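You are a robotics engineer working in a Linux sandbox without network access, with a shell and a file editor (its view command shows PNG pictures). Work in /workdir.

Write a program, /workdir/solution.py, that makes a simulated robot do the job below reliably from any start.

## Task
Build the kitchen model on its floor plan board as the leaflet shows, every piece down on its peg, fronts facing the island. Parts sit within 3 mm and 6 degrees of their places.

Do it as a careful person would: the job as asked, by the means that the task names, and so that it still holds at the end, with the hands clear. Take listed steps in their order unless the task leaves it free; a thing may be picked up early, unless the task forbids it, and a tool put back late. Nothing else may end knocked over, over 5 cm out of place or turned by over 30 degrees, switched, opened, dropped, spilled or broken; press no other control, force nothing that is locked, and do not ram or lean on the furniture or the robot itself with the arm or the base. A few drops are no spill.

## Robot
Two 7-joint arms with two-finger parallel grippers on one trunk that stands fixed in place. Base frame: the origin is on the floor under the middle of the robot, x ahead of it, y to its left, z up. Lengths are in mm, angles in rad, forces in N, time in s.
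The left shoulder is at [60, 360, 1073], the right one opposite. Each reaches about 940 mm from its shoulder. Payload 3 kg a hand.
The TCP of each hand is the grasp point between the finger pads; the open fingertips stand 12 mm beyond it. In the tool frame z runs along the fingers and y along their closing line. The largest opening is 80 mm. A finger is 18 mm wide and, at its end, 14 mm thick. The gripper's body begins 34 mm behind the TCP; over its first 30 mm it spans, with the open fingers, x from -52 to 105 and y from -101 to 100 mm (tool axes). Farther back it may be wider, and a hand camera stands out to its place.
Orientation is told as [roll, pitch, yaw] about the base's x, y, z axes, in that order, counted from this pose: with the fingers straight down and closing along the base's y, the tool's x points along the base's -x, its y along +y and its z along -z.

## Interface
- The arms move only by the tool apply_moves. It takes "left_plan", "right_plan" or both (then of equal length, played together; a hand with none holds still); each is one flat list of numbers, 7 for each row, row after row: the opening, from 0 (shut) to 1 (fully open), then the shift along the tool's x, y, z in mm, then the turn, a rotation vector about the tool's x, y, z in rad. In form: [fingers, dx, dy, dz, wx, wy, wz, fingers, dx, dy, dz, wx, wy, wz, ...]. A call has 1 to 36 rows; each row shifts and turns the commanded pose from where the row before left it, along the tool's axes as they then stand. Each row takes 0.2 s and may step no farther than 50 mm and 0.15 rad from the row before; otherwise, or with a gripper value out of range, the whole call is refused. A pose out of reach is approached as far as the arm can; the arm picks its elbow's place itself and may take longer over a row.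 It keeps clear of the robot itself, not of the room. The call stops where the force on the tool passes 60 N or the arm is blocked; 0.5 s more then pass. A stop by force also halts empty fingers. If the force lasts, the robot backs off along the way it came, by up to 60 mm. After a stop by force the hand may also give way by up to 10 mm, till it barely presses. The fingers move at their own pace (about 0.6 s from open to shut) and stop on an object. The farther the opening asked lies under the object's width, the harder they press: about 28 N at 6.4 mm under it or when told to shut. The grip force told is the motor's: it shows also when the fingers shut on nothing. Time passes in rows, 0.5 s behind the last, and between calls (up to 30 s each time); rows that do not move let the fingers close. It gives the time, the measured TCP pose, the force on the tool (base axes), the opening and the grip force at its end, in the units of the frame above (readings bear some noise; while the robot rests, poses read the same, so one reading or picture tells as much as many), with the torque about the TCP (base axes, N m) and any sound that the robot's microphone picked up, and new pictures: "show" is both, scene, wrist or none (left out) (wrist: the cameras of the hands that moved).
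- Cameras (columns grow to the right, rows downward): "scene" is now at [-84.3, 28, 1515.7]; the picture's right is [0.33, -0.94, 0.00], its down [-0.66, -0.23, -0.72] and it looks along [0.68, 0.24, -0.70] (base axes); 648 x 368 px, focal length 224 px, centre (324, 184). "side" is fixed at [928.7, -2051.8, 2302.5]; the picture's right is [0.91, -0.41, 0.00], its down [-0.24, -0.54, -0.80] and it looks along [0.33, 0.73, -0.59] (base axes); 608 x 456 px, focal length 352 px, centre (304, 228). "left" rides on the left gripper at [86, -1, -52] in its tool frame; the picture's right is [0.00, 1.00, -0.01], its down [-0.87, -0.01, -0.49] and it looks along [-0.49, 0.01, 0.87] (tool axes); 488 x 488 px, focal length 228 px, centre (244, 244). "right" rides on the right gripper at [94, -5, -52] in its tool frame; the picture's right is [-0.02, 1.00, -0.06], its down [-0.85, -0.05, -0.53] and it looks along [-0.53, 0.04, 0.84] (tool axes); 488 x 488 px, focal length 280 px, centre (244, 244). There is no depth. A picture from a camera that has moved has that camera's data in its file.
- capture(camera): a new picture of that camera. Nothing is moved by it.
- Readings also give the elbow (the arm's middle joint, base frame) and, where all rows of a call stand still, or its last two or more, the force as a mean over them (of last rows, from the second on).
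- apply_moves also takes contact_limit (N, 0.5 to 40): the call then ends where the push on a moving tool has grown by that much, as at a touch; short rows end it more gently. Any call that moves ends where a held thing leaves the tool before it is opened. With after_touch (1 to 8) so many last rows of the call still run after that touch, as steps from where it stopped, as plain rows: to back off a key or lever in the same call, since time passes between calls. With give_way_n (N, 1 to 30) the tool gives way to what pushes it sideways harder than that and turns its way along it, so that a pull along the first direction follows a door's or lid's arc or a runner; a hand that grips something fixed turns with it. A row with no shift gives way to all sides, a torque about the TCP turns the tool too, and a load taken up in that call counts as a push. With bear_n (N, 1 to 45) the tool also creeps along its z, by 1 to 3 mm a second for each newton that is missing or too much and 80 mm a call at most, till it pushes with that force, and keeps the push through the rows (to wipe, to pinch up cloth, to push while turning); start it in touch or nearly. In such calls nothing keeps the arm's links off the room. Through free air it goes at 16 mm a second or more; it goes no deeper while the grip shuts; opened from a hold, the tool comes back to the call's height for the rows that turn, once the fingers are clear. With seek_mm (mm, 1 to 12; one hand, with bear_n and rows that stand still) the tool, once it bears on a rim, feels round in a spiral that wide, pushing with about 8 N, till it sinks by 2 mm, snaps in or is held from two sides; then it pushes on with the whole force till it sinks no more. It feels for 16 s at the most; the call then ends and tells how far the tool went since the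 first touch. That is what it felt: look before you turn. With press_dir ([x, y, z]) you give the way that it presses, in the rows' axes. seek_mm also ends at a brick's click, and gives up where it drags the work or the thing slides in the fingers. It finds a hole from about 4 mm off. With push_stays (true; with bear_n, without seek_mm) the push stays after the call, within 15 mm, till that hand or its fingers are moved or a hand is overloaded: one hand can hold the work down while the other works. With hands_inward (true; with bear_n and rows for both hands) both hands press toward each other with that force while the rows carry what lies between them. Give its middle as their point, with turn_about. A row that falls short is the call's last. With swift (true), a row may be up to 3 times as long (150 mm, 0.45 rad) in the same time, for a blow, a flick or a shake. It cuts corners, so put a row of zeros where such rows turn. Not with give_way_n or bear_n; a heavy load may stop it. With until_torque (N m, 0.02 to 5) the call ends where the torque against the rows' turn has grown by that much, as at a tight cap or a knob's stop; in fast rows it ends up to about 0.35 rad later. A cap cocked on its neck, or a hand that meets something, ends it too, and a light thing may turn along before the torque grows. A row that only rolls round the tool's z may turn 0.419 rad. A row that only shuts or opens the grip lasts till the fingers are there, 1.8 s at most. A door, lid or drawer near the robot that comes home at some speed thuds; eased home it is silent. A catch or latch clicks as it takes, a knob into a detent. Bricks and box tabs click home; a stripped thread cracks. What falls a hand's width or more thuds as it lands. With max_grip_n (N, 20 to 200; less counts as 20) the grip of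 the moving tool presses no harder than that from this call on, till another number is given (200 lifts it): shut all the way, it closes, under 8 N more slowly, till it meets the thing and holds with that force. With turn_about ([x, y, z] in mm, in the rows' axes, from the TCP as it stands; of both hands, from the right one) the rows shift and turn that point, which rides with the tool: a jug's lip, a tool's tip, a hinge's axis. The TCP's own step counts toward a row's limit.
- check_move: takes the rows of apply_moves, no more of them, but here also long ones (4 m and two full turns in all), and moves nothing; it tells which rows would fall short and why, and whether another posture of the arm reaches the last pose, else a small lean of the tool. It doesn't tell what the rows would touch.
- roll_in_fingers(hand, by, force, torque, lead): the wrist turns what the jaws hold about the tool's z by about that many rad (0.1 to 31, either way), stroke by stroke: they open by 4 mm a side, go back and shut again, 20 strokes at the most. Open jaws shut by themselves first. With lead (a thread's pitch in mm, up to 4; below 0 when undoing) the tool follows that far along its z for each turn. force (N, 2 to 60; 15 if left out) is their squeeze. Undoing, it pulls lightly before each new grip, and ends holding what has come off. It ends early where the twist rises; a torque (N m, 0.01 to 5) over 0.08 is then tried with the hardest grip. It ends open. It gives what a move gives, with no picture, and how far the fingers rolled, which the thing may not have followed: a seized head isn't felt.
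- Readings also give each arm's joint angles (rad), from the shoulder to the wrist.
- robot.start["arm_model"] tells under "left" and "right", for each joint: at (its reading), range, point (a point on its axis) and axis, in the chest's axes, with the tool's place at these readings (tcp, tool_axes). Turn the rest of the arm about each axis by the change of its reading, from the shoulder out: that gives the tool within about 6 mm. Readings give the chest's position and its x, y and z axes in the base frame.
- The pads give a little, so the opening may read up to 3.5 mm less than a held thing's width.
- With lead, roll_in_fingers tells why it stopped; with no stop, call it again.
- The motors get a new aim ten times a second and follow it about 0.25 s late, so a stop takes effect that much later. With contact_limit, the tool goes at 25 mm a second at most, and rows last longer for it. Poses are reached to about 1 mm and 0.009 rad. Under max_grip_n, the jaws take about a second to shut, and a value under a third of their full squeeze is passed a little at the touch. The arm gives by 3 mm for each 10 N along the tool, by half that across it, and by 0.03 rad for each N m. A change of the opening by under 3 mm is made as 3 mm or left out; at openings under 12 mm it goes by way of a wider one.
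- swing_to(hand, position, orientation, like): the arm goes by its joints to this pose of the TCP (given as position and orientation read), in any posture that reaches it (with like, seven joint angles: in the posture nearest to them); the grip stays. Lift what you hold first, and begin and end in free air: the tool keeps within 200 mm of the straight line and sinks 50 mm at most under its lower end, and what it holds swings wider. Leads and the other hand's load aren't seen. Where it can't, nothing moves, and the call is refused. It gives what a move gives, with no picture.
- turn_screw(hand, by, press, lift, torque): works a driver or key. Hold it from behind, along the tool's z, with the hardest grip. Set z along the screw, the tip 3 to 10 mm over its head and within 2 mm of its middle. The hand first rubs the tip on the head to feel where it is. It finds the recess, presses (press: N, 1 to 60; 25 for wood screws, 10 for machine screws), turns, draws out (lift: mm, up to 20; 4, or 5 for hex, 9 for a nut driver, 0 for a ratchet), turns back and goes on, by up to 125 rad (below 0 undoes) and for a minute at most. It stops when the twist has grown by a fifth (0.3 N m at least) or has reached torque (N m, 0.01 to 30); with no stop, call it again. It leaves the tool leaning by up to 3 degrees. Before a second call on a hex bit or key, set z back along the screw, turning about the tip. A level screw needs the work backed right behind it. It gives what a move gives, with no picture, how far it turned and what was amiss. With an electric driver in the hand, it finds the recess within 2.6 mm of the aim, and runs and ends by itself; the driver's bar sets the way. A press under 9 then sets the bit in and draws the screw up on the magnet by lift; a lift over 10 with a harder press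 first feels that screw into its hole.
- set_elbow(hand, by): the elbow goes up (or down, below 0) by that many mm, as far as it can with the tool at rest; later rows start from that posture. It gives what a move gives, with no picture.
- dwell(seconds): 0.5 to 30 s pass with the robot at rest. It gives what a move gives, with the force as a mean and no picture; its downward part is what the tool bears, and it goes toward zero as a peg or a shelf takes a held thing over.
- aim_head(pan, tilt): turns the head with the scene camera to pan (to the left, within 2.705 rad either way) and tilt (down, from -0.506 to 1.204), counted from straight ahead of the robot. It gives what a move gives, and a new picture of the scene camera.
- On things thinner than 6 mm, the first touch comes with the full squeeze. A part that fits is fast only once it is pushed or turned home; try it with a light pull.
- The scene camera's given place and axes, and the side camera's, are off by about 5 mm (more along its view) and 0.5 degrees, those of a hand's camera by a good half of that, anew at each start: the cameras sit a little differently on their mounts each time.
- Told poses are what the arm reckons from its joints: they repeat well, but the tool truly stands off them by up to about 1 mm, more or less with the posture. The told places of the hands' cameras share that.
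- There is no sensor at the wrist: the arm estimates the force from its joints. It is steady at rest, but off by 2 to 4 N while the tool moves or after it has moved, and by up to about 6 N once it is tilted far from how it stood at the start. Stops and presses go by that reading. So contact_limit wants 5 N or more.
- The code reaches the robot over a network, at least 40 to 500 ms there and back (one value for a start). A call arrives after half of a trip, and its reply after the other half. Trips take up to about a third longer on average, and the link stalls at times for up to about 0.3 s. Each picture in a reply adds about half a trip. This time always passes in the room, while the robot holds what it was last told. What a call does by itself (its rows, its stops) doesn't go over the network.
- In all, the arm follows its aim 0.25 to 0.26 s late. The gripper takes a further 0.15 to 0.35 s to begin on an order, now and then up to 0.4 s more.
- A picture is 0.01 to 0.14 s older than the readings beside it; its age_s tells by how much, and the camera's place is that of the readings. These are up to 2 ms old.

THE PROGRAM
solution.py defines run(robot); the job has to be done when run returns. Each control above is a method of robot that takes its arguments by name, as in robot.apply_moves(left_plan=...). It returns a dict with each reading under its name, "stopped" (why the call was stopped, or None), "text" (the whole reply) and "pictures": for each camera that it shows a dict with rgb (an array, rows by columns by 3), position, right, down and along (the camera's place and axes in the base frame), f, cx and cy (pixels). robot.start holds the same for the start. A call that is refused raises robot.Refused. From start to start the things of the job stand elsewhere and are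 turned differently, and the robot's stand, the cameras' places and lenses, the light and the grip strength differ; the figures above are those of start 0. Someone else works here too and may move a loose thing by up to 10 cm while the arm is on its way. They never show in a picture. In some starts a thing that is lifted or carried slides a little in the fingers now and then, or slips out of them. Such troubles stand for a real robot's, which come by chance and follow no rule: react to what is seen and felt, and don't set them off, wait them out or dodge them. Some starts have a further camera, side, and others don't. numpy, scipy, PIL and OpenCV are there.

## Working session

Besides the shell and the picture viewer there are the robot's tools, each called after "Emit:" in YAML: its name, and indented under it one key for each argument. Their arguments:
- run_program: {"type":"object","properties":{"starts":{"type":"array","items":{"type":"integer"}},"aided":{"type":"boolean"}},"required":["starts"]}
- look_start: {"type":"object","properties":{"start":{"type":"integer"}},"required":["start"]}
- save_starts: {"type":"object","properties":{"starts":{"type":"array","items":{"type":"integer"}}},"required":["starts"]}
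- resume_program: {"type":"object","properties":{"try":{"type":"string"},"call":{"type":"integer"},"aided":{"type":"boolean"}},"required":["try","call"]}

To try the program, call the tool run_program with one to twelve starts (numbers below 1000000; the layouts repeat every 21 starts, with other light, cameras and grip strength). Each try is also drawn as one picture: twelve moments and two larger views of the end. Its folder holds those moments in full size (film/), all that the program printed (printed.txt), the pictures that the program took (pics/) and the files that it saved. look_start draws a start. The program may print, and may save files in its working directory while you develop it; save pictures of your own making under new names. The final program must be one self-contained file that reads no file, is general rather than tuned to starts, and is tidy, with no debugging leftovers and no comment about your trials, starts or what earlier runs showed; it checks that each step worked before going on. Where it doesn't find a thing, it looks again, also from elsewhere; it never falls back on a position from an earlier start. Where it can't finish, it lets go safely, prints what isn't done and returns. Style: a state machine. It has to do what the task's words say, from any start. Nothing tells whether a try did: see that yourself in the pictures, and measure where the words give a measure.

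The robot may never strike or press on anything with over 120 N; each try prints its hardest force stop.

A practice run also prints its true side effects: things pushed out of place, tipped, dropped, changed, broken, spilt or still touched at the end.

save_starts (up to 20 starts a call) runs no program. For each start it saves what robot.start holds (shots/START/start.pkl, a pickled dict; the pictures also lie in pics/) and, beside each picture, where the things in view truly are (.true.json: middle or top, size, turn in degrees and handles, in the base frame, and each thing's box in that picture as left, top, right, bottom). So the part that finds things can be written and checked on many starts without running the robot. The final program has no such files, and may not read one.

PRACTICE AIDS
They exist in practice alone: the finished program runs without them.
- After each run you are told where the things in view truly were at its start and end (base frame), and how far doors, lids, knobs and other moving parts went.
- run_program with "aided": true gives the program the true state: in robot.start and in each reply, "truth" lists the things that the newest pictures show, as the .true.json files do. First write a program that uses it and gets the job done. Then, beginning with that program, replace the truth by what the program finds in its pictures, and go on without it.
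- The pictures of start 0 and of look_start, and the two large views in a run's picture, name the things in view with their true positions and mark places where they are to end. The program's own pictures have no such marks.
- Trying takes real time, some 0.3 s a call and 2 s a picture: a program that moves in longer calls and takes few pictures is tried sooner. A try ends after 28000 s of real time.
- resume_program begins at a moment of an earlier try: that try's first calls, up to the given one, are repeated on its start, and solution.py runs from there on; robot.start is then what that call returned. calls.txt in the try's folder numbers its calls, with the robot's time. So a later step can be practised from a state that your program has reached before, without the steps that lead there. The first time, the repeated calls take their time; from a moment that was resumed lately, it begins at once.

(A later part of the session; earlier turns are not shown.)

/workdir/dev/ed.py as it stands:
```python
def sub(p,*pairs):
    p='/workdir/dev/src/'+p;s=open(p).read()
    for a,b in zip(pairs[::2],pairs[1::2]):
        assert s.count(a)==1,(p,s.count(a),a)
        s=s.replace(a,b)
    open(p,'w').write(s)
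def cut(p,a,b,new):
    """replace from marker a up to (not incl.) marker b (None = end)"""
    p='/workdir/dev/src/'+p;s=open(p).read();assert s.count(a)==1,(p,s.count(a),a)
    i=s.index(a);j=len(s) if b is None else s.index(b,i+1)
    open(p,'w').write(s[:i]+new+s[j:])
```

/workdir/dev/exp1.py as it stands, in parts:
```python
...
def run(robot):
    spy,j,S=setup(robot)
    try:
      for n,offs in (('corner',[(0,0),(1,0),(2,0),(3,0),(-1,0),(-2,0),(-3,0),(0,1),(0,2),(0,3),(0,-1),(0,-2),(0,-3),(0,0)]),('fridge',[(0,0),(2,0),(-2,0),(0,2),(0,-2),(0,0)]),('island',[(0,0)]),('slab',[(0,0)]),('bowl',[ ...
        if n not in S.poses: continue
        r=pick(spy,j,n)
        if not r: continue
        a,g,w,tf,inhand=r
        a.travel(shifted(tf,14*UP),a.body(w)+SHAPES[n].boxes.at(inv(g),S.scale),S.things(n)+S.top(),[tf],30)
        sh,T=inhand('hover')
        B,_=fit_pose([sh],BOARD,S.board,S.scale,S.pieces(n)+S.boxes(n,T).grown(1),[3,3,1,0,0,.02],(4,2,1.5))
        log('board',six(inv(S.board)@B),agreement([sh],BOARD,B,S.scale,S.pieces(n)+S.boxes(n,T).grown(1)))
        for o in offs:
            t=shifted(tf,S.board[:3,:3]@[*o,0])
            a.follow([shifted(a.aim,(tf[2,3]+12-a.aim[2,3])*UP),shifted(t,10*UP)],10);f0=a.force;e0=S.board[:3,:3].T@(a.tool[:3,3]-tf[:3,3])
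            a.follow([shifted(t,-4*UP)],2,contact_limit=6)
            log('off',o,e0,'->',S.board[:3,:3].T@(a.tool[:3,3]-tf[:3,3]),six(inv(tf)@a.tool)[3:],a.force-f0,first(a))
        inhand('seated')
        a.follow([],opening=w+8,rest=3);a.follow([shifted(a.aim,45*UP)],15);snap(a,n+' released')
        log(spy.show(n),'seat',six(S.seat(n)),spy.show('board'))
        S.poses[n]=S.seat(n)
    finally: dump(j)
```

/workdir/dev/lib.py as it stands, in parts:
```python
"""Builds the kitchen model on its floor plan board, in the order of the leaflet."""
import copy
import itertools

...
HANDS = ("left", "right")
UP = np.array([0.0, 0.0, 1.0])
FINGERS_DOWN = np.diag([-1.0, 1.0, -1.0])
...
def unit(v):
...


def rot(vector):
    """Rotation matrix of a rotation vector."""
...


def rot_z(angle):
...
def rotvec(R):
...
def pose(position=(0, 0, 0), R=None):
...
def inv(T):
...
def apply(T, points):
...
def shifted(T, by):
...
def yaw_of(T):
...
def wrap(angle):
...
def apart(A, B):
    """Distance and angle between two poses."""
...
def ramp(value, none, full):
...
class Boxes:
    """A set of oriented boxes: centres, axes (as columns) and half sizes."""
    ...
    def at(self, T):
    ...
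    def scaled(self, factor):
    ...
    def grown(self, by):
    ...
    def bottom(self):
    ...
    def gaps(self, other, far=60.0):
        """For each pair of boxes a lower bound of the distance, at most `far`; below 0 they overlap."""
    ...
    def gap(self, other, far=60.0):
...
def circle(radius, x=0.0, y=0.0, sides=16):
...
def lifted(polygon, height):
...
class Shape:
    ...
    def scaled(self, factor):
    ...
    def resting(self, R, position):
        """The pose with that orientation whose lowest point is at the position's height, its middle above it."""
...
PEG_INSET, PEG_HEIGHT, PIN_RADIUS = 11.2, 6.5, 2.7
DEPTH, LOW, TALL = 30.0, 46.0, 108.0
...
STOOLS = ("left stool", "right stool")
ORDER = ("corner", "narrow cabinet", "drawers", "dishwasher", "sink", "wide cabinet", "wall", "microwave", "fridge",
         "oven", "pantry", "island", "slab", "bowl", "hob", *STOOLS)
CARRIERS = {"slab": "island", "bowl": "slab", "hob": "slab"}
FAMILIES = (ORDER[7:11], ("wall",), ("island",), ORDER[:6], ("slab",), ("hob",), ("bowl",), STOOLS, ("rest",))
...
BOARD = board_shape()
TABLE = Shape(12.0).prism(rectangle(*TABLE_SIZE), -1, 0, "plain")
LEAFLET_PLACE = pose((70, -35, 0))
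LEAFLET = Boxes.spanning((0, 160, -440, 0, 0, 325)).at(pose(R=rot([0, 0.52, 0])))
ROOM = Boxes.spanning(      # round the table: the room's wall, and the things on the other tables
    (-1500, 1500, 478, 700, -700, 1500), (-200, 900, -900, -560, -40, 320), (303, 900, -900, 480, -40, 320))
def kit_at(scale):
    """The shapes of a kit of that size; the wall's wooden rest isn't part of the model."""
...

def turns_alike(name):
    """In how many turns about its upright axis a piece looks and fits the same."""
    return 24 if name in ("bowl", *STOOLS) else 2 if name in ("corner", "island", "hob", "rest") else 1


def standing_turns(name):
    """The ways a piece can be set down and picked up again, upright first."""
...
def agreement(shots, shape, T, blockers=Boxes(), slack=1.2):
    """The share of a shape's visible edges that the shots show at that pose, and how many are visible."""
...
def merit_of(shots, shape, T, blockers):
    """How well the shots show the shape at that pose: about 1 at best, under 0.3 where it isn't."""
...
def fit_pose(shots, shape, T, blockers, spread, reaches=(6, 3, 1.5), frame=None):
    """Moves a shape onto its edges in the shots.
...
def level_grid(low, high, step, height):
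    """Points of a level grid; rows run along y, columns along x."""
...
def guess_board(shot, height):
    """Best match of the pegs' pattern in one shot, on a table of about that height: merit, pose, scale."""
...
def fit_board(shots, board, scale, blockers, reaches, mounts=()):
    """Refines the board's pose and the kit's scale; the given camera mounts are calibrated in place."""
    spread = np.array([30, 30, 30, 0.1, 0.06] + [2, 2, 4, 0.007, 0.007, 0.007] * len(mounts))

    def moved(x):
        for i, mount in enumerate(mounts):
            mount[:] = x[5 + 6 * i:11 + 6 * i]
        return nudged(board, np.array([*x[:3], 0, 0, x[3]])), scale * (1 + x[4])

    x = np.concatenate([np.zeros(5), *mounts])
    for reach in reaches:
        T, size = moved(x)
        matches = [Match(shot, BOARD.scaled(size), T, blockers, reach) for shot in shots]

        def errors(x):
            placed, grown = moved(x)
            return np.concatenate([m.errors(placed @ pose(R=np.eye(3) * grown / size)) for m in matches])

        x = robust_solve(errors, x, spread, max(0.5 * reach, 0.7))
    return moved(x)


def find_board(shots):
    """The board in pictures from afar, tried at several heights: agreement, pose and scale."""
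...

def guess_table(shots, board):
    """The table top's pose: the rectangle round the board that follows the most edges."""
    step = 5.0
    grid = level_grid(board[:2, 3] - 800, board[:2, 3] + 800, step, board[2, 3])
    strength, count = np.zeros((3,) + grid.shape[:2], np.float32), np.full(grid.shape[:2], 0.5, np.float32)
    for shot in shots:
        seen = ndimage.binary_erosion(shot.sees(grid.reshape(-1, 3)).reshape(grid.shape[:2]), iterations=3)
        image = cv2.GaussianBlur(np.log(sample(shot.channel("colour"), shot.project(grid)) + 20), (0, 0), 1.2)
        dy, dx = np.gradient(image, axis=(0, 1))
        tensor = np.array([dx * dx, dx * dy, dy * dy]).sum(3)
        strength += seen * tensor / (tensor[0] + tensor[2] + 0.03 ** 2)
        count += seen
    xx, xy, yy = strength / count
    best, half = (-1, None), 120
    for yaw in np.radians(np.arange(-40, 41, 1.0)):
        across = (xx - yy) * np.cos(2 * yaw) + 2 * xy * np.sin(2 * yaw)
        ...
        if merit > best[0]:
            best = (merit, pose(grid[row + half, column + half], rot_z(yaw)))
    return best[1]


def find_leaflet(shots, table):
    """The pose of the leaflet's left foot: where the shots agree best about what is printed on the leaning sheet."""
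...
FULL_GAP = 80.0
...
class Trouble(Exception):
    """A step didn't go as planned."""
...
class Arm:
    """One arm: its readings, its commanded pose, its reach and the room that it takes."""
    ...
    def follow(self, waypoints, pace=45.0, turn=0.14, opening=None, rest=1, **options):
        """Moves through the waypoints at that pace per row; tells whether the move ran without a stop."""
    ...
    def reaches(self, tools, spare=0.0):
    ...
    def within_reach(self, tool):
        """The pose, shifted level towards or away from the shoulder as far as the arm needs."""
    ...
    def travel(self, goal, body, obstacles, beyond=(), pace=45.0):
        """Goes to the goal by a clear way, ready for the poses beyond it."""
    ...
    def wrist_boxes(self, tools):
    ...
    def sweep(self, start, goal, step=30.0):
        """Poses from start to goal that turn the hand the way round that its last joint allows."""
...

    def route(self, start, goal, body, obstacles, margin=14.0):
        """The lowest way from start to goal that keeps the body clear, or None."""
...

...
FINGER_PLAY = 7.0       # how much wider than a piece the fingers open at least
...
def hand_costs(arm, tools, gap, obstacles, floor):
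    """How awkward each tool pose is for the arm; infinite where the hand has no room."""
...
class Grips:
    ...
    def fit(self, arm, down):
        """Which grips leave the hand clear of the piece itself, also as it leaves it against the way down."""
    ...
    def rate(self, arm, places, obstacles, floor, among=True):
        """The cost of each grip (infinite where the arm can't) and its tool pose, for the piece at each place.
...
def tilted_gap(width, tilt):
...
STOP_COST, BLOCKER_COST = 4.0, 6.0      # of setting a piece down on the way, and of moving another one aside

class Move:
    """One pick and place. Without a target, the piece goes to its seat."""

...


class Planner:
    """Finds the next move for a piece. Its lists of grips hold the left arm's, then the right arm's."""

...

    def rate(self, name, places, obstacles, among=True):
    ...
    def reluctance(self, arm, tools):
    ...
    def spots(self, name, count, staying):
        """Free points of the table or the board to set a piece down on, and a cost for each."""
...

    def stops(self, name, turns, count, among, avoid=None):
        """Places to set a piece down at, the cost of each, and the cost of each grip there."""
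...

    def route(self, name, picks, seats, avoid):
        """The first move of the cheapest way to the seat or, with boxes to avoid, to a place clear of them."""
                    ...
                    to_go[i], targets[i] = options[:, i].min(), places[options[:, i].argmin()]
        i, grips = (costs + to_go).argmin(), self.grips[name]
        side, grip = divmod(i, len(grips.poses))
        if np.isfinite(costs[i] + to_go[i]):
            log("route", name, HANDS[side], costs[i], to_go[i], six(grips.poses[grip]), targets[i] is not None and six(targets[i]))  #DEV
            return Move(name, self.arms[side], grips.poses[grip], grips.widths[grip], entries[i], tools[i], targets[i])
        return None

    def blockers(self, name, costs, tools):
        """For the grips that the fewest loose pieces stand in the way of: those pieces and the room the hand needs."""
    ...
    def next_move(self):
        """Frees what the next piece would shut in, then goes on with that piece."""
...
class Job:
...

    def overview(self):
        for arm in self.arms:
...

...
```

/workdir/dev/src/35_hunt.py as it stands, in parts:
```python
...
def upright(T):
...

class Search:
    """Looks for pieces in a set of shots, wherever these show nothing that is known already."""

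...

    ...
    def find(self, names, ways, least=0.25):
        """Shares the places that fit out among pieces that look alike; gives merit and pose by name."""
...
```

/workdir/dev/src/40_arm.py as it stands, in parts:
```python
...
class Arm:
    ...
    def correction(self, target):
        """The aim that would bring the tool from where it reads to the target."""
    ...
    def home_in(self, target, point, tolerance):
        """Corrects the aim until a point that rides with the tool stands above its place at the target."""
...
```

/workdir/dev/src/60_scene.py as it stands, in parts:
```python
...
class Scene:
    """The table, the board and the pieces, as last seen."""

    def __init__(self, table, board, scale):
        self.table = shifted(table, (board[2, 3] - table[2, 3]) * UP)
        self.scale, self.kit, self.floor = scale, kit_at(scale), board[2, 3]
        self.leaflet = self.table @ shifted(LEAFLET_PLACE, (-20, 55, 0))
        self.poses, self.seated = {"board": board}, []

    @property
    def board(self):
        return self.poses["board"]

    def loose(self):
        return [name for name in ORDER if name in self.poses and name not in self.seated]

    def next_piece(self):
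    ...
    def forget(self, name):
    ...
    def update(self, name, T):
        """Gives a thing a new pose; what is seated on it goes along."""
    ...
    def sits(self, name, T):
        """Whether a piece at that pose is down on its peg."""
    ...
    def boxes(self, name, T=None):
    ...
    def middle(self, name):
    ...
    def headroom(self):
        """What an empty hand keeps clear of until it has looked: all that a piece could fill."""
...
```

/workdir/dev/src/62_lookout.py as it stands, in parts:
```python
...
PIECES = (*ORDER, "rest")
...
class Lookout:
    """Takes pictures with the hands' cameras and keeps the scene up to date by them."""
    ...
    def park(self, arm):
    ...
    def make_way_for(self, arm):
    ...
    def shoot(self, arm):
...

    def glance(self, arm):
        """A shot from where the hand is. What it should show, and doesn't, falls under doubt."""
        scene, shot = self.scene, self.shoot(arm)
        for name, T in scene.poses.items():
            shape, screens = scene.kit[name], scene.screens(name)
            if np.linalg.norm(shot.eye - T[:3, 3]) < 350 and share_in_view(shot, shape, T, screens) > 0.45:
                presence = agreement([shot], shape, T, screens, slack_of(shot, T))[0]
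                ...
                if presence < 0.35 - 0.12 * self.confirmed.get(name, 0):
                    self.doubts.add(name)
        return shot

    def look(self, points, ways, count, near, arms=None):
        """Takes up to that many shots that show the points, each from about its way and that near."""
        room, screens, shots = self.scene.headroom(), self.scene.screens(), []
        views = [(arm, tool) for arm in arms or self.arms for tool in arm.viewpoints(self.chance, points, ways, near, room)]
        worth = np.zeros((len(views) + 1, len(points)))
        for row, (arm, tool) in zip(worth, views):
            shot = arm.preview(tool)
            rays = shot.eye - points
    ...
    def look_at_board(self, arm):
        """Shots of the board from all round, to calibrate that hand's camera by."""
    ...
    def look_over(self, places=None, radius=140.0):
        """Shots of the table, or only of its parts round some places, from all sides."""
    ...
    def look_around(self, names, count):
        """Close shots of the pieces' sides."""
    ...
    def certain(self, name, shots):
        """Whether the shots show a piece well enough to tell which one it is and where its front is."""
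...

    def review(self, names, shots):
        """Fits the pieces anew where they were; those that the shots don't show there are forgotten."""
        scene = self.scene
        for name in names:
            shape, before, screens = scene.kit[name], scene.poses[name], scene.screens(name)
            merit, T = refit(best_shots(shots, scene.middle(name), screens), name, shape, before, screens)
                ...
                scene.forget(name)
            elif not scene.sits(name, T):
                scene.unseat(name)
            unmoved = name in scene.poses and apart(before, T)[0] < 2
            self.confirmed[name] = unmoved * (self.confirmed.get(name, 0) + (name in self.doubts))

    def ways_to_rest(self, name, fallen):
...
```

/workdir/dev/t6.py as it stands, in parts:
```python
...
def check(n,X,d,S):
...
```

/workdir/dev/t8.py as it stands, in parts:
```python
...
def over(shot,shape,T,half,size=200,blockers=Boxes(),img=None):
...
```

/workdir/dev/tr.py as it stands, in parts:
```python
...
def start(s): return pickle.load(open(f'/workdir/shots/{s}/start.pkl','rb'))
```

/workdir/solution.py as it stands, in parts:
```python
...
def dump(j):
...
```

```bash
cd /workdir/dev && cat > src/70_job.py <<'E'


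# ---------------------------------------------------------------- the job

OVERVIEWS = (   # rounds of places to look for the board from, for each arm: x, y, heading and lean
    (((380, 330, 0, 0.15), (520, 330, -0.7, 0)), ((380, -100, 0, 0.15), (560, -120, 0.7, 0))),
    (((600, 250, 0, -0.3), (420, 300, -1.4, 0)), ((600, -100, 0, -0.3), (420, -150, 1.4, 0))))
OVERVIEW_HEIGHT = 1140.0
MOST_TROUBLES, MOST_MOVES, MOST_PRESSES, MOST_INSPECTIONS = 10, 80, 9, 3


class State(enum.Enum):
    OVERVIEW = enum.auto()      # find the table and the board
    CALIBRATE = enum.auto()     # measure the board and the hands' cameras
    SEARCH = enum.auto()        # look for what is missing or in doubt
    CHOOSE = enum.auto()        # plan the next move
    TIP_UP = enum.auto()        # stand a wall up that lies on its face
    REACH = enum.auto()         # go above the piece and see that all is in place
    GRASP = enum.auto()         # take the piece and lift it
    CARRY = enum.auto()         # bring it above its seat or a free place
    SEAT = enum.auto()          # lower it on its peg
    SET_DOWN = enum.auto()      # lower it on a free place
    RELEASE = enum.auto()       # let go and see how it stands
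    RECOVER = enum.auto()       # free the hand after a trouble
    INSPECT = enum.auto()       # look the whole model over
    FINISH = enum.auto()        # take the hands away and report


class Job:
    """The state machine. Each state is the method of its name, which gives the next state."""

    def __init__(self, robot):
        self.robot = robot
        self.arms = [Arm(robot, hand) for hand in HANDS]
        self.scene = self.lookout = self.planner = None
        self.move = None
        self.held = None        # the pose of the held piece in the tool frame
        self.leads = []         # places near which something has to be looked for
        self.unproven = set()   # pieces whose fronts haven't been seen
        self.troubles = collections.Counter()
        self.moves = self.inspections = 0
        self.approved = False

    def run(self):
        state = State.OVERVIEW
        while state:
            log(f"== {state.name} t={max(a.reply['t'] for a in self.arms)}")  #DEV
            try:
                state = getattr(self, state.name.lower())()
            except (Trouble, self.robot.Refused) as trouble:
                state = self.after(trouble, state)

    def after(self, trouble, state):
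        """The state to go on with after a trouble."""
        print(f"{state.name.lower()}: {trouble}")
        log("TROUBLE", state.name, trouble)  #DEV
        step = self.scene and self.scene.next_piece()
        self.troubles[step] += 1
        if state is State.FINISH:
            return None
        return State.RECOVER if self.planner and self.troubles[step] < MOST_TROUBLES else State.FINISH

    def overview(self):
        shots = []
        for arm in self.arms:
            raised = shifted(arm.aim, (OVERVIEW_HEIGHT - arm.aim[2, 3]) * UP)
            arm.move([raised, pose((380, arm.side * 330, OVERVIEW_HEIGHT), FINGERS_DOWN)], opening=FULL_GAP)
        for places in OVERVIEWS:
            for arm, views in zip(self.arms, places):
                for x, y, heading, lean in views:
                    view = pose((x, y, OVERVIEW_HEIGHT), rot_z(heading) @ rot([0, lean, 0]) @ FINGERS_DOWN)
                    arm.follow(arm.sweep(arm.aim, view, 45))
                    shots.append(arm.shoot())
                    record(None, shots[-1])  #DEV
            merit, board, scale = find_board(shots)
            log("overview", merit, six(board), scale)  #DEV
            if merit > 0.3:
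                self.scene = Scene(find_table(shots, board), board, scale)
                self.lookout = Lookout(self.scene, self.arms)
                return State.CALIBRATE
        raise Trouble("the floor plan board isn't to be seen")

    def calibrate(self):
        scene, shots = self.scene, []
        for _ in range(2):
            shots += [shot for arm in self.arms[::-1] for shot in self.lookout.look_at_board(arm)]
            board, scale = fit_board(shots, scene.board, scene.scale, Boxes(), (8, 6, 4))
            if agreement(shots, BOARD.scaled(scale), board, slack=3)[0] < 0.6:
                _, board, scale = find_board(shots)
            board, scale = fit_board(shots, board, scale, Boxes(), (5, 4, 3, 2, 1.5, 1.5), [a.mount for a in self.arms])
            log("calibrated", agreement(shots, BOARD.scaled(scale), board), six(board), scale, [a.mount for a in self.arms])  #DEV
            if agreement(shots, BOARD.scaled(scale), board)[0] > 0.6:
                scene.measure(board, scale)
                self.planner = Planner(scene, self.arms)
                return State.SEARCH
        raise Trouble("the close pictures don't show the board")

    def search(self):
        scene, lookout = self.scene, self.lookout
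        places = self.leads + [scene.middle(name) for name in lookout.doubts if name in scene.poses]
        shots = lookout.look_over(places or None)
        if not places:
            scene.leaflet = find_leaflet(shots, scene.table)
        lookout.review(places, shots)
        self.leads, lookout.doubts, fallen = [], set(), bool(places)
        for rounds_left in (3, 2, 1, 0):
            found = lookout.find(shots, fallen)
            unsure = [name for name in found if name in ORDER and not lookout.certain(name, shots)]
            missing = [name for name in ORDER if name not in scene.poses]
            log("found", found, "unsure", unsure, "missing", missing)  #DEV
            if not (rounds_left and unsure + missing):
                break
            shots += lookout.look_around(unsure, 2 + len(unsure)) if unsure else []
            shots += lookout.look_over() if missing else []
            fallen |= bool(missing) and rounds_left < 3
            for family in FAMILIES:
                for name in set(family) & set(found) if set(family) & set(unsure + missing) else ():
                    scene.forget(name)
        self.unproven -= set(found)
        self.unproven |= {name for name in found if name in unsure or not upright(scene.poses[name])}
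        compare(scene, found)  #DEV
        return State.CHOOSE

    def choose(self):
        name = self.scene.next_piece()
        if self.lookout.doubts or self.leads:
            return State.SEARCH
        if name is None:
            return State.INSPECT
        if self.moves >= MOST_MOVES:
            return State.FINISH
        self.move = None
        if name not in self.scene.poses:
            raise Trouble(f"the {name} isn't to be seen")
        self.move = self.planner.next_move()
        if not self.move:
            self.leads.append(self.scene.middle(name))
            raise Trouble(f"no hand can get the {name} to its peg")
        self.moves += 1
        return State.REACH

    def tip_up(self):
        pass

    def reach(self):
        scene, move, arm = self.scene, self.move, self.move.arm
        self.lookout.make_way_for(arm)
        body = arm.body(move.opening)
        rise = scene.floor + (TALL + 8) * scene.scale + 15 - body.at(move.entry).bottom()
        above = arm.within_reach(shifted(move.entry, max(rise, 40) * UP))
        arm.opening = move.opening
        arm.travel(above, body, scene.headroom(), arm.sweep(above, move.entry) + [move.tool])
        self.sight()
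        return State.SEARCH if self.lookout.doubts else State.GRASP

    def sight(self):
        """Looks at the piece to be taken, and corrects the move by what is seen."""
        scene, move, name = self.scene, self.move, self.move.name
        shot, before = self.lookout.shoot(move.arm), scene.poses[name]
        spread = [2, 2, 0, 0, 0, 0.05 * (turns_alike(name) < 3 or not upright(before))]
        scene.poses[name] = fit_pose([shot], scene.kit[name], before, scene.screens(name), spread, (8, 5, 3, 1.5))
        change = scene.poses[name] @ inv(before)
        move.entry, move.tool = change @ move.entry, change @ move.tool
        self.lookout.check(shot)
        log("sight", name, six(inv(before) @ scene.poses[name]), "tool", six(inv(move.entry) @ move.arm.tool)); compare(scene, [name])  #DEV

    def grasp(self):
        scene, move, arm, name = self.scene, self.move, self.move.arm, self.move.name
        body = arm.body(move.opening)
        depth = scene.boxes(name).top() - body.at(move.entry).bottom()
        arm.travel(shifted(move.entry, (depth + 10) * UP), body, scene.things() + scene.top(), [move.entry, move.tool], 30)
        arm.move([move.entry], 5, contact_limit=8)
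        self.sight()
        if name in self.lookout.doubts:
            raise Trouble(f"the {name} isn't between the fingers")
        arm.home_in(move.entry, np.zeros(3), 1.0)
        arm.follow([], opening=0)
        arm.move([arm.aim @ inv(move.entry) @ move.tool], 10)
        log("closed", arm.gap, move.width, arm.force)  #DEV
        if not -4 < arm.gap - move.width < 2:
            raise Trouble(f"the fingers haven't got the {name} squarely")
        self.held = pinched(inv(arm.tool) @ move.tool) @ inv(move.grip)
        arm.move([shifted(arm.aim, 25 * UP)], 8)
        return State.CARRY

    def holding(self):
        return self.held is not None and self.move.arm.gap > self.move.width - 6

    def goal(self):
        """The tool pose that has the held piece at its target."""
        move = self.move
        return (self.scene.seat(move.name) @ move.turn if move.target is None else move.target) @ inv(self.held)

    def load(self):
        """The hand with the held piece, in the tool frame."""
        return self.move.arm.body(self.move.width) + self.scene.boxes(self.move.name, self.held)

    def carry(self):
        scene, move, arm, name = self.scene, self.move, self.move.arm, self.move.name
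        things, low = scene.things(name) + scene.top(), peg_height(name) * scene.scale + 6
        aside, rise = self.planner.approach(name, self.goal() @ self.held, self.load().at(self.goal()))
        for height in (max(rise, low + 12), low):
            arm.travel(shifted(self.goal(), aside + height * UP), self.load(), things, [self.goal()], 30)
            self.take_aim()
        return State.SEAT if move.target is None else State.SET_DOWN

    def take_aim(self):
        """Looks at the held piece and at its target, and sees that the hand still has room there."""
        scene, move, arm, name = self.scene, self.move, self.move.arm, self.move.name
        if not self.holding():
            raise Trouble(f"the {name} has slipped out of the fingers")
        scene.poses[name] = arm.tool @ self.held
        shot = self.lookout.shoot(arm)
        self.held = fit_held(shot, scene.kit[name], self.held)
        scene.poses[name] = arm.tool @ self.held
        if move.target is None:
            self.lookout.fit_base(name, shot)
        self.lookout.check(shot, name)
        compare(scene, [name, CARRIERS.get(name, "board")])  #DEV
        if self.lookout.doubts & {"board", CARRIERS.get(name)} and move.target is None:
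            raise Trouble(f"the peg of the {name} isn't where it was")
        if move.target is None and not self.planner.has_room(move, self.goal()):
            raise Trouble(f"the {name} has slid too far in the fingers")

    def press(self, goal, limit):
        """Lowers the held piece till it bears; gives its height above the goal."""
        arm = self.move.arm
        arm.follow([shifted(arm.aim, (goal[2, 3] - arm.tool[2, 3] - 3 - limit / 3) * UP)], 2, rest=0, contact_limit=limit)
        log("press", six(inv(goal) @ arm.tool), arm.force, arm.stopped)  #DEV
        if not self.holding():
            raise Trouble(f"the {self.move.name} has slipped out of the fingers")
        return arm.tool[2, 3] - goal[2, 3]

    def seat(self):
        arm, name, misses = self.move.arm, self.move.name, []
        peg = peg_height(name) * self.scene.scale
        for _ in range(MOST_PRESSES):
            goal, foot = self.goal(), self.held[:3, 3]
            hover = shifted(goal, next_offset(goal[:3, 1], misses) + (peg + 3) * UP)
            arm.move([arm.correction(hover)], 4, rest=0)
            arm.home_in(hover, foot, 0.6)
            tried = apply(arm.tool, foot) - apply(goal, foot)
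            height = self.press(goal, 6)
            if 1.5 < height < peg - 2:
                height = self.press(goal, 14)
            log("tried", name, goal[:3, :3].T @ (tried * [1, 1, 0]), height)  #DEV
            if height < 2.8:
                return State.RELEASE
            misses.append(tried)
            arm.move([shifted(arm.aim, (peg + 4 - height) * UP)], 4)
            self.take_aim()
        raise Trouble(f"the {name} doesn't go down on its peg")

    def set_down(self):
        goal = self.goal()
        self.move.arm.move([shifted(goal, 8 * UP)], 6, rest=0)
        if self.press(goal, 6) > 3:
            self.press(goal, 9)
        return State.RELEASE

    def release(self):
        scene, move, arm, name = self.scene, self.move, self.move.arm, self.move.name
        goal = self.goal() @ self.held
        scene.poses[name] = shifted(goal, ((arm.tool @ self.held)[:3, 3] - goal[:3, 3]) * [1, 1, 0])
        self.let_go(self.planner.opening(name, arm, arm.tool, move.width))
        shot = self.lookout.shoot(arm)
        spread = [1, 1, 0, 0, 0, 0.03 * (turns_alike(name) < 3)]
        scene.poses[name] = fit_pose([shot], scene.kit[name], scene.poses[name], scene.screens(name), spread)
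        self.lookout.confirmed.pop(name, None)
        self.lookout.check(shot)
        log("released", name, six(inv(goal) @ scene.poses[name])); compare(scene, [name])  #DEV
        if move.target is None:
            scene.poses[name] = scene.poses[name] @ inv(move.turn)
            scene.seated.append(name)
            if not scene.sits(name, scene.poses[name]):
                self.lookout.doubts.add(name)
        elif name in self.unproven:
            self.lose(name)
        self.withdraw(arm)
        return State.CHOOSE

    def let_go(self, opening):
        """Opens the fingers and lifts them off the piece."""
        arm, self.held = self.move.arm, None
        arm.follow([], opening=opening)
        top = self.scene.boxes(self.move.name).top()
        arm.move([shifted(arm.aim, max(10, top + 20 - arm.body(opening).at(arm.tool).bottom()) * UP)], 10)

    def withdraw(self, arm):
        """Lifts the hand above all that stands on the table."""
        rise = self.scene.floor + (TALL + 8) * self.scene.scale + 15 - arm.body(arm.opening).at(arm.tool).bottom()
        if rise > 0:
            arm.move([arm.within_reach(shifted(arm.aim, rise * UP))], 30, rest=0)

    def lose(self, name):
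        """Forgets a piece, so that it is looked for where it was last."""
        self.leads.append(self.scene.middle(name))
        self.scene.forget(name)

    def recover(self):
        move, scene = self.move, self.scene
        if move and self.held is not None:
            scene.poses[move.name] = move.arm.tool @ self.held
            if self.holding():
                self.planner.setbacks.append((move.arm.hand, self.goal()))
                move.arm.follow([shifted(move.arm.aim, 15 * UP)], 8)
                move.target = self.planner.refuge(move, self.held)
                return State.CARRY
            self.held = None
            self.lose(move.name)
        elif move and move.name in scene.poses:
            self.planner.setbacks.append((move.arm.hand, move.tool))
            self.leads.append(scene.middle(move.name))
            move.arm.follow([], opening=max(move.opening, move.arm.opening))
        self.move = None
        for arm in self.arms:
            self.withdraw(arm)
        return State.SEARCH

    def inspect(self):
        scene = self.scene
        self.inspections += 1
        shots = self.lookout.look_around(ORDER, 7)
        self.lookout.review([scene.middle(name) for name in ORDER], shots)
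        self.approved = scene.next_piece() is None
        compare(scene, ORDER)  #DEV
        if self.approved or self.inspections >= MOST_INSPECTIONS:
            return State.FINISH
        self.leads += [scene.seat(name)[:3, 3] for name in ORDER if name not in scene.poses]
        return State.CHOOSE

    def finish(self):
        undone = [name for name in ORDER if not self.scene or name not in self.scene.seated]
        print("Not on their pegs: " + ", ".join(undone) if undone else
              "The model is built." if self.approved else "The model is built, but not looked over.")
        if self.holding():
            arm = self.move.arm
            drop = self.load().at(arm.tool).bottom() - self.scene.floor + 3
            arm.follow([shifted(arm.aim, -drop * UP)], 3, contact_limit=6)
            self.scene.poses[self.move.name] = arm.tool @ self.held
            self.let_go(self.move.width + FINGER_PLAY)
        for arm in self.arms if self.lookout else ():
            self.withdraw(arm)
            self.lookout.park(arm)


def pinched(offset):
    """What is left of a piece's offset in the tool frame once the pads have squared it."""
    return pose(offset[:3, 3] * [1, 0, 1], rot(rotvec(offset[:3, :3]) * [0, 1, 0]))


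def next_offset(closing, misses):
    """The level offset at which the peg most likely is, after misses at these. It is surest along the closing line."""
    grid = level_grid((-5, -5), (5.1, 5.1), 0.25, 0)
    along = grid @ unit(closing * [1, 1, 0])
    odds = np.exp(-0.5 * (np.sum(grid ** 2, 2) / 2.0 ** 2 + along ** 2 / 1.8 ** 2))
    for miss in misses:
        odds *= ramp(np.linalg.norm(grid[..., :2] - miss[:2], axis=2), 0.8, 1.9)
    return grid.reshape(-1, 3)[ndimage.gaussian_filter(odds, 2.5).argmax()]


def run(robot):
    robot = spy(robot)  #DEV
    Job(robot).run()
    report()  #DEV
E
python3 - <<'E'
import sys;sys.path.insert(0,'/workdir/dev')
from ed import *
sub('00_head.py','import copy\n','import collections\nimport copy\nimport enum\n')
sub('15_model.py','def turns_alike(','''def peg_height(name):
    return 16.0 if name == "wall" else PEG_HEIGHT


def turns_alike(''')
sub('30_find.py','def guess_table(','def find_table(','''            best = (merit, pose(grid[row + half, column + half], rot_z(yaw)))
    return best[1]''','''            best = (merit, pose(grid[row + half, column + half], rot_z(yaw)))
    return fit_pose(shots, TABLE, best[1], LEAFLET.at(best[1] @ LEAFLET_PLACE), [20, 20, 0, 0, 0, 0.05], (6, 4, 3))''')
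sub('35_hunt.py','''class Search:''','''def fit_held(shot, shape, held):
    """The pose of a held piece in the tool frame: as it was, unless the shot clearly shows that it has slid."""
    def fitted(turn, spread, reaches):
        T = fit_pose([shot], shape, shot.tool @ pose(R=rot([0, turn, 0])) @ held, Boxes(), spread, reaches, shot.tool)
        return merit_of([shot], shape, T, Boxes()), inv(shot.tool) @ T

    kept = fitted(0, [0.05, 0.3, 0.05, 0.002, 0.002, 0.002], (3, 2, 1.5))
    slid = max((fitted(turn, [3, 0.3, 3, 0.002, 0.1, 0.002], (12, 8, 5, 3, 1.5)) for turn in (0, -0.15, 0.15, -0.35, 0.35)),
               key=lambda fit: fit[0])
    change = pinched(slid[1] @ inv(held))
    log("held", kept[0], six(kept[1] @ inv(held)), slid[0], six(slid[1] @ inv(held)), (change @ held - held)[:3, 3])  #DEV
    moved = np.linalg.norm(apply(change @ held, shape.hull) - apply(held, shape.hull), axis=1).max()
    return change @ held if moved > 1.8 and slid[0] > max(kept[0] + 0.08, 0.3) else held


class Search:''')
cut('60_scene.py','    def __init__','    @property','''    def __init__(self, table, board, scale):
        self.table, self.poses, self.seated = table, {}, []
        self.measure(board, scale)

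    def measure(self, board, scale):
        """Takes the table's height and the kit's size from the board."""
        self.poses["board"], self.scale, self.kit, self.floor = board, scale, kit_at(scale), board[2, 3]
        self.table = shifted(self.table, (self.floor - self.table[2, 3]) * UP)
        self.leaflet = self.table @ shifted(LEAFLET_PLACE, (-20, 55, 0))

''')
sub('62_lookout.py','''    def glance(self, arm):
        """A shot from where the hand is. What it should show, and doesn't, falls under doubt."""
        scene, shot = self.scene, self.shoot(arm)
        for name, T in scene.poses.items():
            shape, screens = scene.kit[name], scene.screens(name)
''','''    def check(self, shot, *without):
        """What the shot should show, and doesn't, falls under doubt."""
        scene = self.scene
        for name in set(scene.poses) - set(without):
            shape, T, screens = scene.kit[name], scene.poses[name], scene.screens(name)
''','''                    self.doubts.add(name)
        return shot
''','''                    self.doubts.add(name)

    def fit_base(self, name, shot):
        """Fits the thing that has the piece's peg anew, by a shot from above that peg."""
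        scene, base = self.scene, CARRIERS.get(name, "board")
        T = fit_pose([shot], scene.kit[base], scene.poses[base], scene.screens(base), [1, 1, 0, 0, 0, 0.01], (6, 4, 2.5, 1.5),
                     pose(scene.seat(name)[:3, 3]))
        log("base", base, six(inv(scene.seat(name)) @ T @ inv(scene.poses[base]) @ scene.seat(name)), agreement([shot], scene.kit[base], T, scene.screens(base)))  #DEV
        scene.update(base, T)
''','''    def review(self, names, shots):
        """Fits the pieces anew where they were; those that the shots don't show there are forgotten."""
        scene = self.scene
        for name in names:
''','''    def review_board(self, shots):
        """Fits the board anew, and looks for it afresh where the shots don't show it at its place."""
        scene, screens = self.scene, self.scene.screens()

        def fitted(guess):
            T = fit_pose(shots, scene.kit["board"], guess, screens, [10, 10, 0, 0, 0, 0.05], (8, 6, 4, 2.5, 1.5))
            return *agreement(shots, scene.kit["board"], T, screens), T

        share, expected, T = fitted(scene.board)
        if expected > 200 and share < 0.5:
            share, expected, T = max((fitted(guess_board(shot, scene.floor)[1]) for shot in shots), key=lambda fit: fit[0])
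        log("  review board", share, expected, six(inv(scene.board) @ T))  #DEV
        self.confirm("board", apart(scene.board, T)[0] < 2)
        if expected > 200 and share >= 0.5:
            scene.update("board", T)

    def confirm(self, name, unmoved):
        self.confirmed[name] = unmoved * (self.confirmed.get(name, 0) + (name in self.doubts))

    def review(self, places, shots):
        """Fits the things near the places anew; pieces that the shots don't show there are forgotten."""
        scene = self.scene
        self.review_board(shots)
        near = [name for name in PIECES if name in scene.poses
                and any(np.linalg.norm((scene.middle(name) - place)[:2]) < 130 for place in places)]
        for name in near:
''','''            unmoved = name in scene.poses and apart(before, T)[0] < 2
            self.confirmed[name] = unmoved * (self.confirmed.get(name, 0) + (name in self.doubts))
''','''            self.confirm(name, name in scene.poses and apart(before, T)[0] < 2)
''')
cut('65_plan.py','class Move:','class Planner:','''@dataclasses.dataclass
class Move:
    """One pick and place."""

    name: str
    arm: Arm
    entry: np.ndarray           # the tool pose that the open fingers go down to
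    tool: np.ndarray            # the tool pose once they have shut
    opening: float
    width: float = 0.0
    grip: np.ndarray = None     # the tool pose in the piece's frame
    target: np.ndarray = None   # where the piece is set down, if not on its seat
    turn: np.ndarray = None     # how it is turned on its seat, if it fits in several ways


''')
sub('00_head.py','import enum\n','import dataclasses\nimport enum\n')
sub('65_plan.py','''        i, grips = (costs + to_go).argmin(), self.grips[name]
        side, grip = divmod(i, len(grips.poses))
        if np.isfinite(costs[i] + to_go[i]):
            log("route", name, HANDS[side], costs[i], to_go[i], six(grips.poses[grip]), targets[i] is not None and six(targets[i]))  #DEV
            return Move(name, self.arms[side], grips.poses[grip], grips.widths[grip], entries[i], tools[i], targets[i])
        return None
''','''        i = (costs + to_go).argmin()
        log("route", name, costs[i], to_go[i])  #DEV
        return self.move(name, i, entries[i], tools[i], targets[i]) if np.isfinite(costs[i] + to_go[i]) else None

    def move(self, name, i, entry, tool, target):
        """The move with the grip of that number."""
        scene, grips = self.scene, self.grips[name]
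        side, number = divmod(i, len(grips.poses))
        arm, width = self.arms[side], grips.widths[number]
        grip = min(grips.alike @ grips.poses[number], key=lambda grip: apart(scene.poses[name] @ grip, tool)[1])
        place = scene.seat(name) if target is None else target
        end = self.rate(name, [place], scene.things(name), np.arange(2 * len(grips.poses)) == i)[1][0, i] @ inv(grip)
        tilt = apart(scene.poses[name] @ grip, tool)[1]
        opening = tilted_gap(width, tilt) if tilt > 0.1 else self.opening(name, arm, tool, width)
        log("move", name, arm.hand, "tool", tool[:3, 3], tool[:3, 2], width, opening, "grip", grip[:3, 3], "to", end[:3, 3], target is None, tilt)  #DEV
        return Move(name, arm, entry, tool, opening, width, grip, None if target is None else end, inv(place) @ end)

    def opening(self, name, arm, tool, width):
        """How far the fingers have room to open round a piece."""
        room = arm.body(width + FINGER_PLAY)[:4].at(tool).gap(self.scene.screens(name) + ROOM.at(self.scene.table))
        return min(FULL_GAP, width + FINGER_PLAY + np.clip(room - 3, 0, 10))

    def has_room(self, move, tool):
        hand = move.arm.body(move.width + FINGER_PLAY - 2).at(tool) + move.arm.wrist_boxes(tool[None])
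        return hand.gap(self.scene.things(move.name)) > -0.5 and move.arm.reaches(tool, -3)

    def approach(self, name, T, load):
        """The level shift that keeps a load best off its neighbours at a place, and the rise that takes it above them."""
        others = self.scene.screens(name)
        shifts = [np.zeros(3), *lifted(circle(6, sides=8), 0) @ self.scene.board[:3, :3].T]
        aside = max(shifts, key=lambda shift: load.at(pose(shift + 14 * UP)).gap(others, 7))
        near = self.scene.boxes(name, T).gaps(others, 25).min(0) < 22
        return aside, others[near].top() + 12 - self.scene.boxes(name, T).bottom() if near.any() else 0

    def refuge(self, move, held):
        """A place close by to set the held piece down at."""
        scene, name, options = self.scene, move.name, []
        now = move.arm.tool @ held
        for T, cost in self.places(name, standing_turns(name), 6):
            tools = (np.array(T)[:, None] @ self.grips[name].alike @ inv(held)).reshape(-1, 4, 4)
            for rise in (0, 5):
                costs = hand_costs(move.arm, shifted(tools, rise * UP), move.width + FINGER_PLAY, scene.things(name), scene.floor)
                costs += cost + rise + 3 * (not upright(T[0])) + self.reluctance(move.arm, tools)
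                options.append((costs.min(), tools[costs.argmin()] @ held))
        cost, place = min(options, key=lambda option: option[0], default=(np.inf, now))
        if not np.isfinite(cost):
            raise Trouble(f"there is no place to set the {name} down")
        return place
''')
cut('65_plan.py','    def stops(','    def route(','''    def places(self, name, turns, count, avoid=None):
        """For each free point and each way to rest there: the piece's poses, turned all round, and their cost."""
        scene, shape = self.scene, self.scene.kit[name]
        others = scene.screens(name) + scene.boxes("board")[1:] + (avoid or Boxes()).grown(8)
        for (point, cost), R in itertools.product(self.spots(name, count, avoid is not None), turns):
            alike = turns_alike(name) if abs(R[2, 2]) > 0.99 else 1
            turned = [shape.resting(rot_z(yaw) @ R, point) for yaw in np.arange(0, 6.2 / alike, np.pi / 6)]
            nearby = others + scene.boxes("board")[:int(point[2] < scene.floor + 1)]
            turned = [T for T in turned if shape.boxes.at(T).gap(nearby, 10) > 8]
            if turned:
                yield turned, cost + STOP_COST

    def stops(self, name, turns, count, among, avoid):
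        """Places to set a piece down at, the cost of each, and the cost of each grip there."""
        places, costs, rows = [], [], [np.zeros((0, 2 * len(self.grips[name].poses)))]
        for turned, cost in self.places(name, turns, count, avoid):
            places, costs = places + turned, costs + [cost] * len(turned)
            rows.append(self.rate(name, turned, self.scene.things(name), among)[0])
        return places, np.array(costs), np.concatenate(rows)

''')
E
cat > src/01_dev.py <<'E'
import sys, time, pickle  #DEV
np.set_printoptions(precision=2, suppress=True, linewidth=200)  #DEV
LOG = [sys.stdout]; SPY = [None]  #DEV
def log(*a):  #DEV
    print(*[np.round(x, 3) if isinstance(x, (float, np.floating)) or (isinstance(x, tuple) and x and isinstance(x[0], float)) else x for x in a], file=LOG[0], flush=True)  #DEV
def six(T):  #DEV
    return np.concatenate([T[:3, 3], np.degrees(rotvec(T[:3, :3]))])  #DEV
TRUE_NAMES={"corner block":"corner","narrow cabinet block":"narrow cabinet","drawer block":"drawers","dishwasher block":"dishwasher","sink block":"sink","wide cabinet block":"wide cabinet","microwave block":"microwave","fridge block":"fridge","oven block":"oven","pantry block":"pantry","cupboard wall block":"wall","island block":"island","model island slab":"slab","hob block":"hob","model bowl piece":"bowl","model stool piece":"stool","peg rest":"rest","floor plan board":"board"}  #DEV
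class Spy:  #DEV
    def __init__(s, r): s.r = r; s.T = {}; s.now = []; s.n = 0; s.file = open('shots.pkl', 'wb'); s.note(r.start); pickle.dump({k: v for k, v in r.start.items() if k != 'pictures'}, s.file)  #DEV
    def note(s, rep):  #DEV
        if rep.get('pictures'): s.now = rep.get('truth', [])  #DEV
        for t in rep.get('truth', []) if rep.get('pictures') else []:  #DEV
            n = TRUE_NAMES.get(t['name'])  #DEV
            if n and n != 'stool':  #DEV
                o = s.T.get(n); s.T[n] = t  #DEV
                if o and (np.linalg.norm(np.subtract(o['centre'], t['centre'])) > 2.5 or abs(o['tilt'] - t['tilt']) > 3): log('  TRUE moved', n, o['centre'], '->', t['centre'], o['yaw'], '->', t['yaw'], 'tilt', t['tilt'])  #DEV
    def __getattr__(s, k):  #DEV
        v = getattr(s.r, k)  #DEV
        if k in ('start', 'Refused'): return v  #DEV
        def f(**kw):  #DEV
            s.n += 1; rep = v(**kw); s.note(rep); s.cam = kw.get('camera'); return rep  #DEV
        return f  #DEV
def spy(robot):  #DEV
    LOG[0] = open('log.txt', 'w'); SPY[0] = Spy(robot); return SPY[0]  #DEV
def record(scene, shot):  #DEV
    s = SPY[0]  #DEV
    if s: log('  pic', s.n, s.cam); pickle.dump(dict(n=s.n, cam=s.cam, told=shot.told, f=shot.f, centre=shot.centre, mount=shot.mount.copy(), tool=shot.tool, blockers=shot.blockers.__dict__, truth=s.now, scene=scene and dict(table=scene.table, scale=scene.scale, leaflet=scene.leaflet, poses=dict(scene.poses), seated=list(scene.seated))), s.file); s.file.flush()  #DEV
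def compare(scene, names):  #DEV
    s = SPY[0]  #DEV
    for n in names if s else ():  #DEV
        ts = [t for t in s.now if TRUE_NAMES.get(t['name']) == 'stool'] if n in STOOLS else [s.T[n]] if n in s.T else []  #DEV
        if ts and n in scene.poses:  #DEV
            c = scene.middle(n); t = min(ts, key=lambda t: np.linalg.norm(c - t['centre'])); m = turns_alike(n)  #DEV
            log('  ERR' if t in s.now else '  err(old)', n, (c - t['centre']).round(1), 'yaw', round(np.degrees(wrap((yaw_of(scene.poses[n]) - np.radians(t['yaw'])) * m) / m) * (m < 3), 1), 'tilt', round(np.degrees(np.arccos(min(1, scene.poses[n][2, 2]))), 1), t['tilt'])  #DEV
def report():  #DEV
    log('cpu', time.process_time())  #DEV
E
cat > build.sh <<'E'
#!/bin/sh
cd /workdir/dev; cat src/*.py > lib.py
grep -v '#DEV$' lib.py > final.py
case "$1" in dev) cp lib.py ../solution.py;; final) cp final.py ../solution.py;; esac
python3 -c "import lib" && (python3 -m pyflakes final.py 2>/dev/null || true)
E
sh build.sh dev; wc -l final.py
```

```text
2332 final.py
```

```bash
cd /workdir/dev && python3 - <<'E'
from ed import *
sub('62_lookout.py','elif not scene.sits(name, T):','elif name in scene.seated and not scene.sits(name, T):')
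sub('70_job.py','''        arm.follow([], opening=0)
        arm.move([arm.aim @ inv(move.entry) @ move.tool], 10)
''','''        arm.move([arm.aim @ inv(move.entry) @ move.tool], 10, opening=0, rest=5)
''')
E
sh build.sh dev; python3 t11.py 3
```

```text
3 21 9 frid<cor narr sink oven
```

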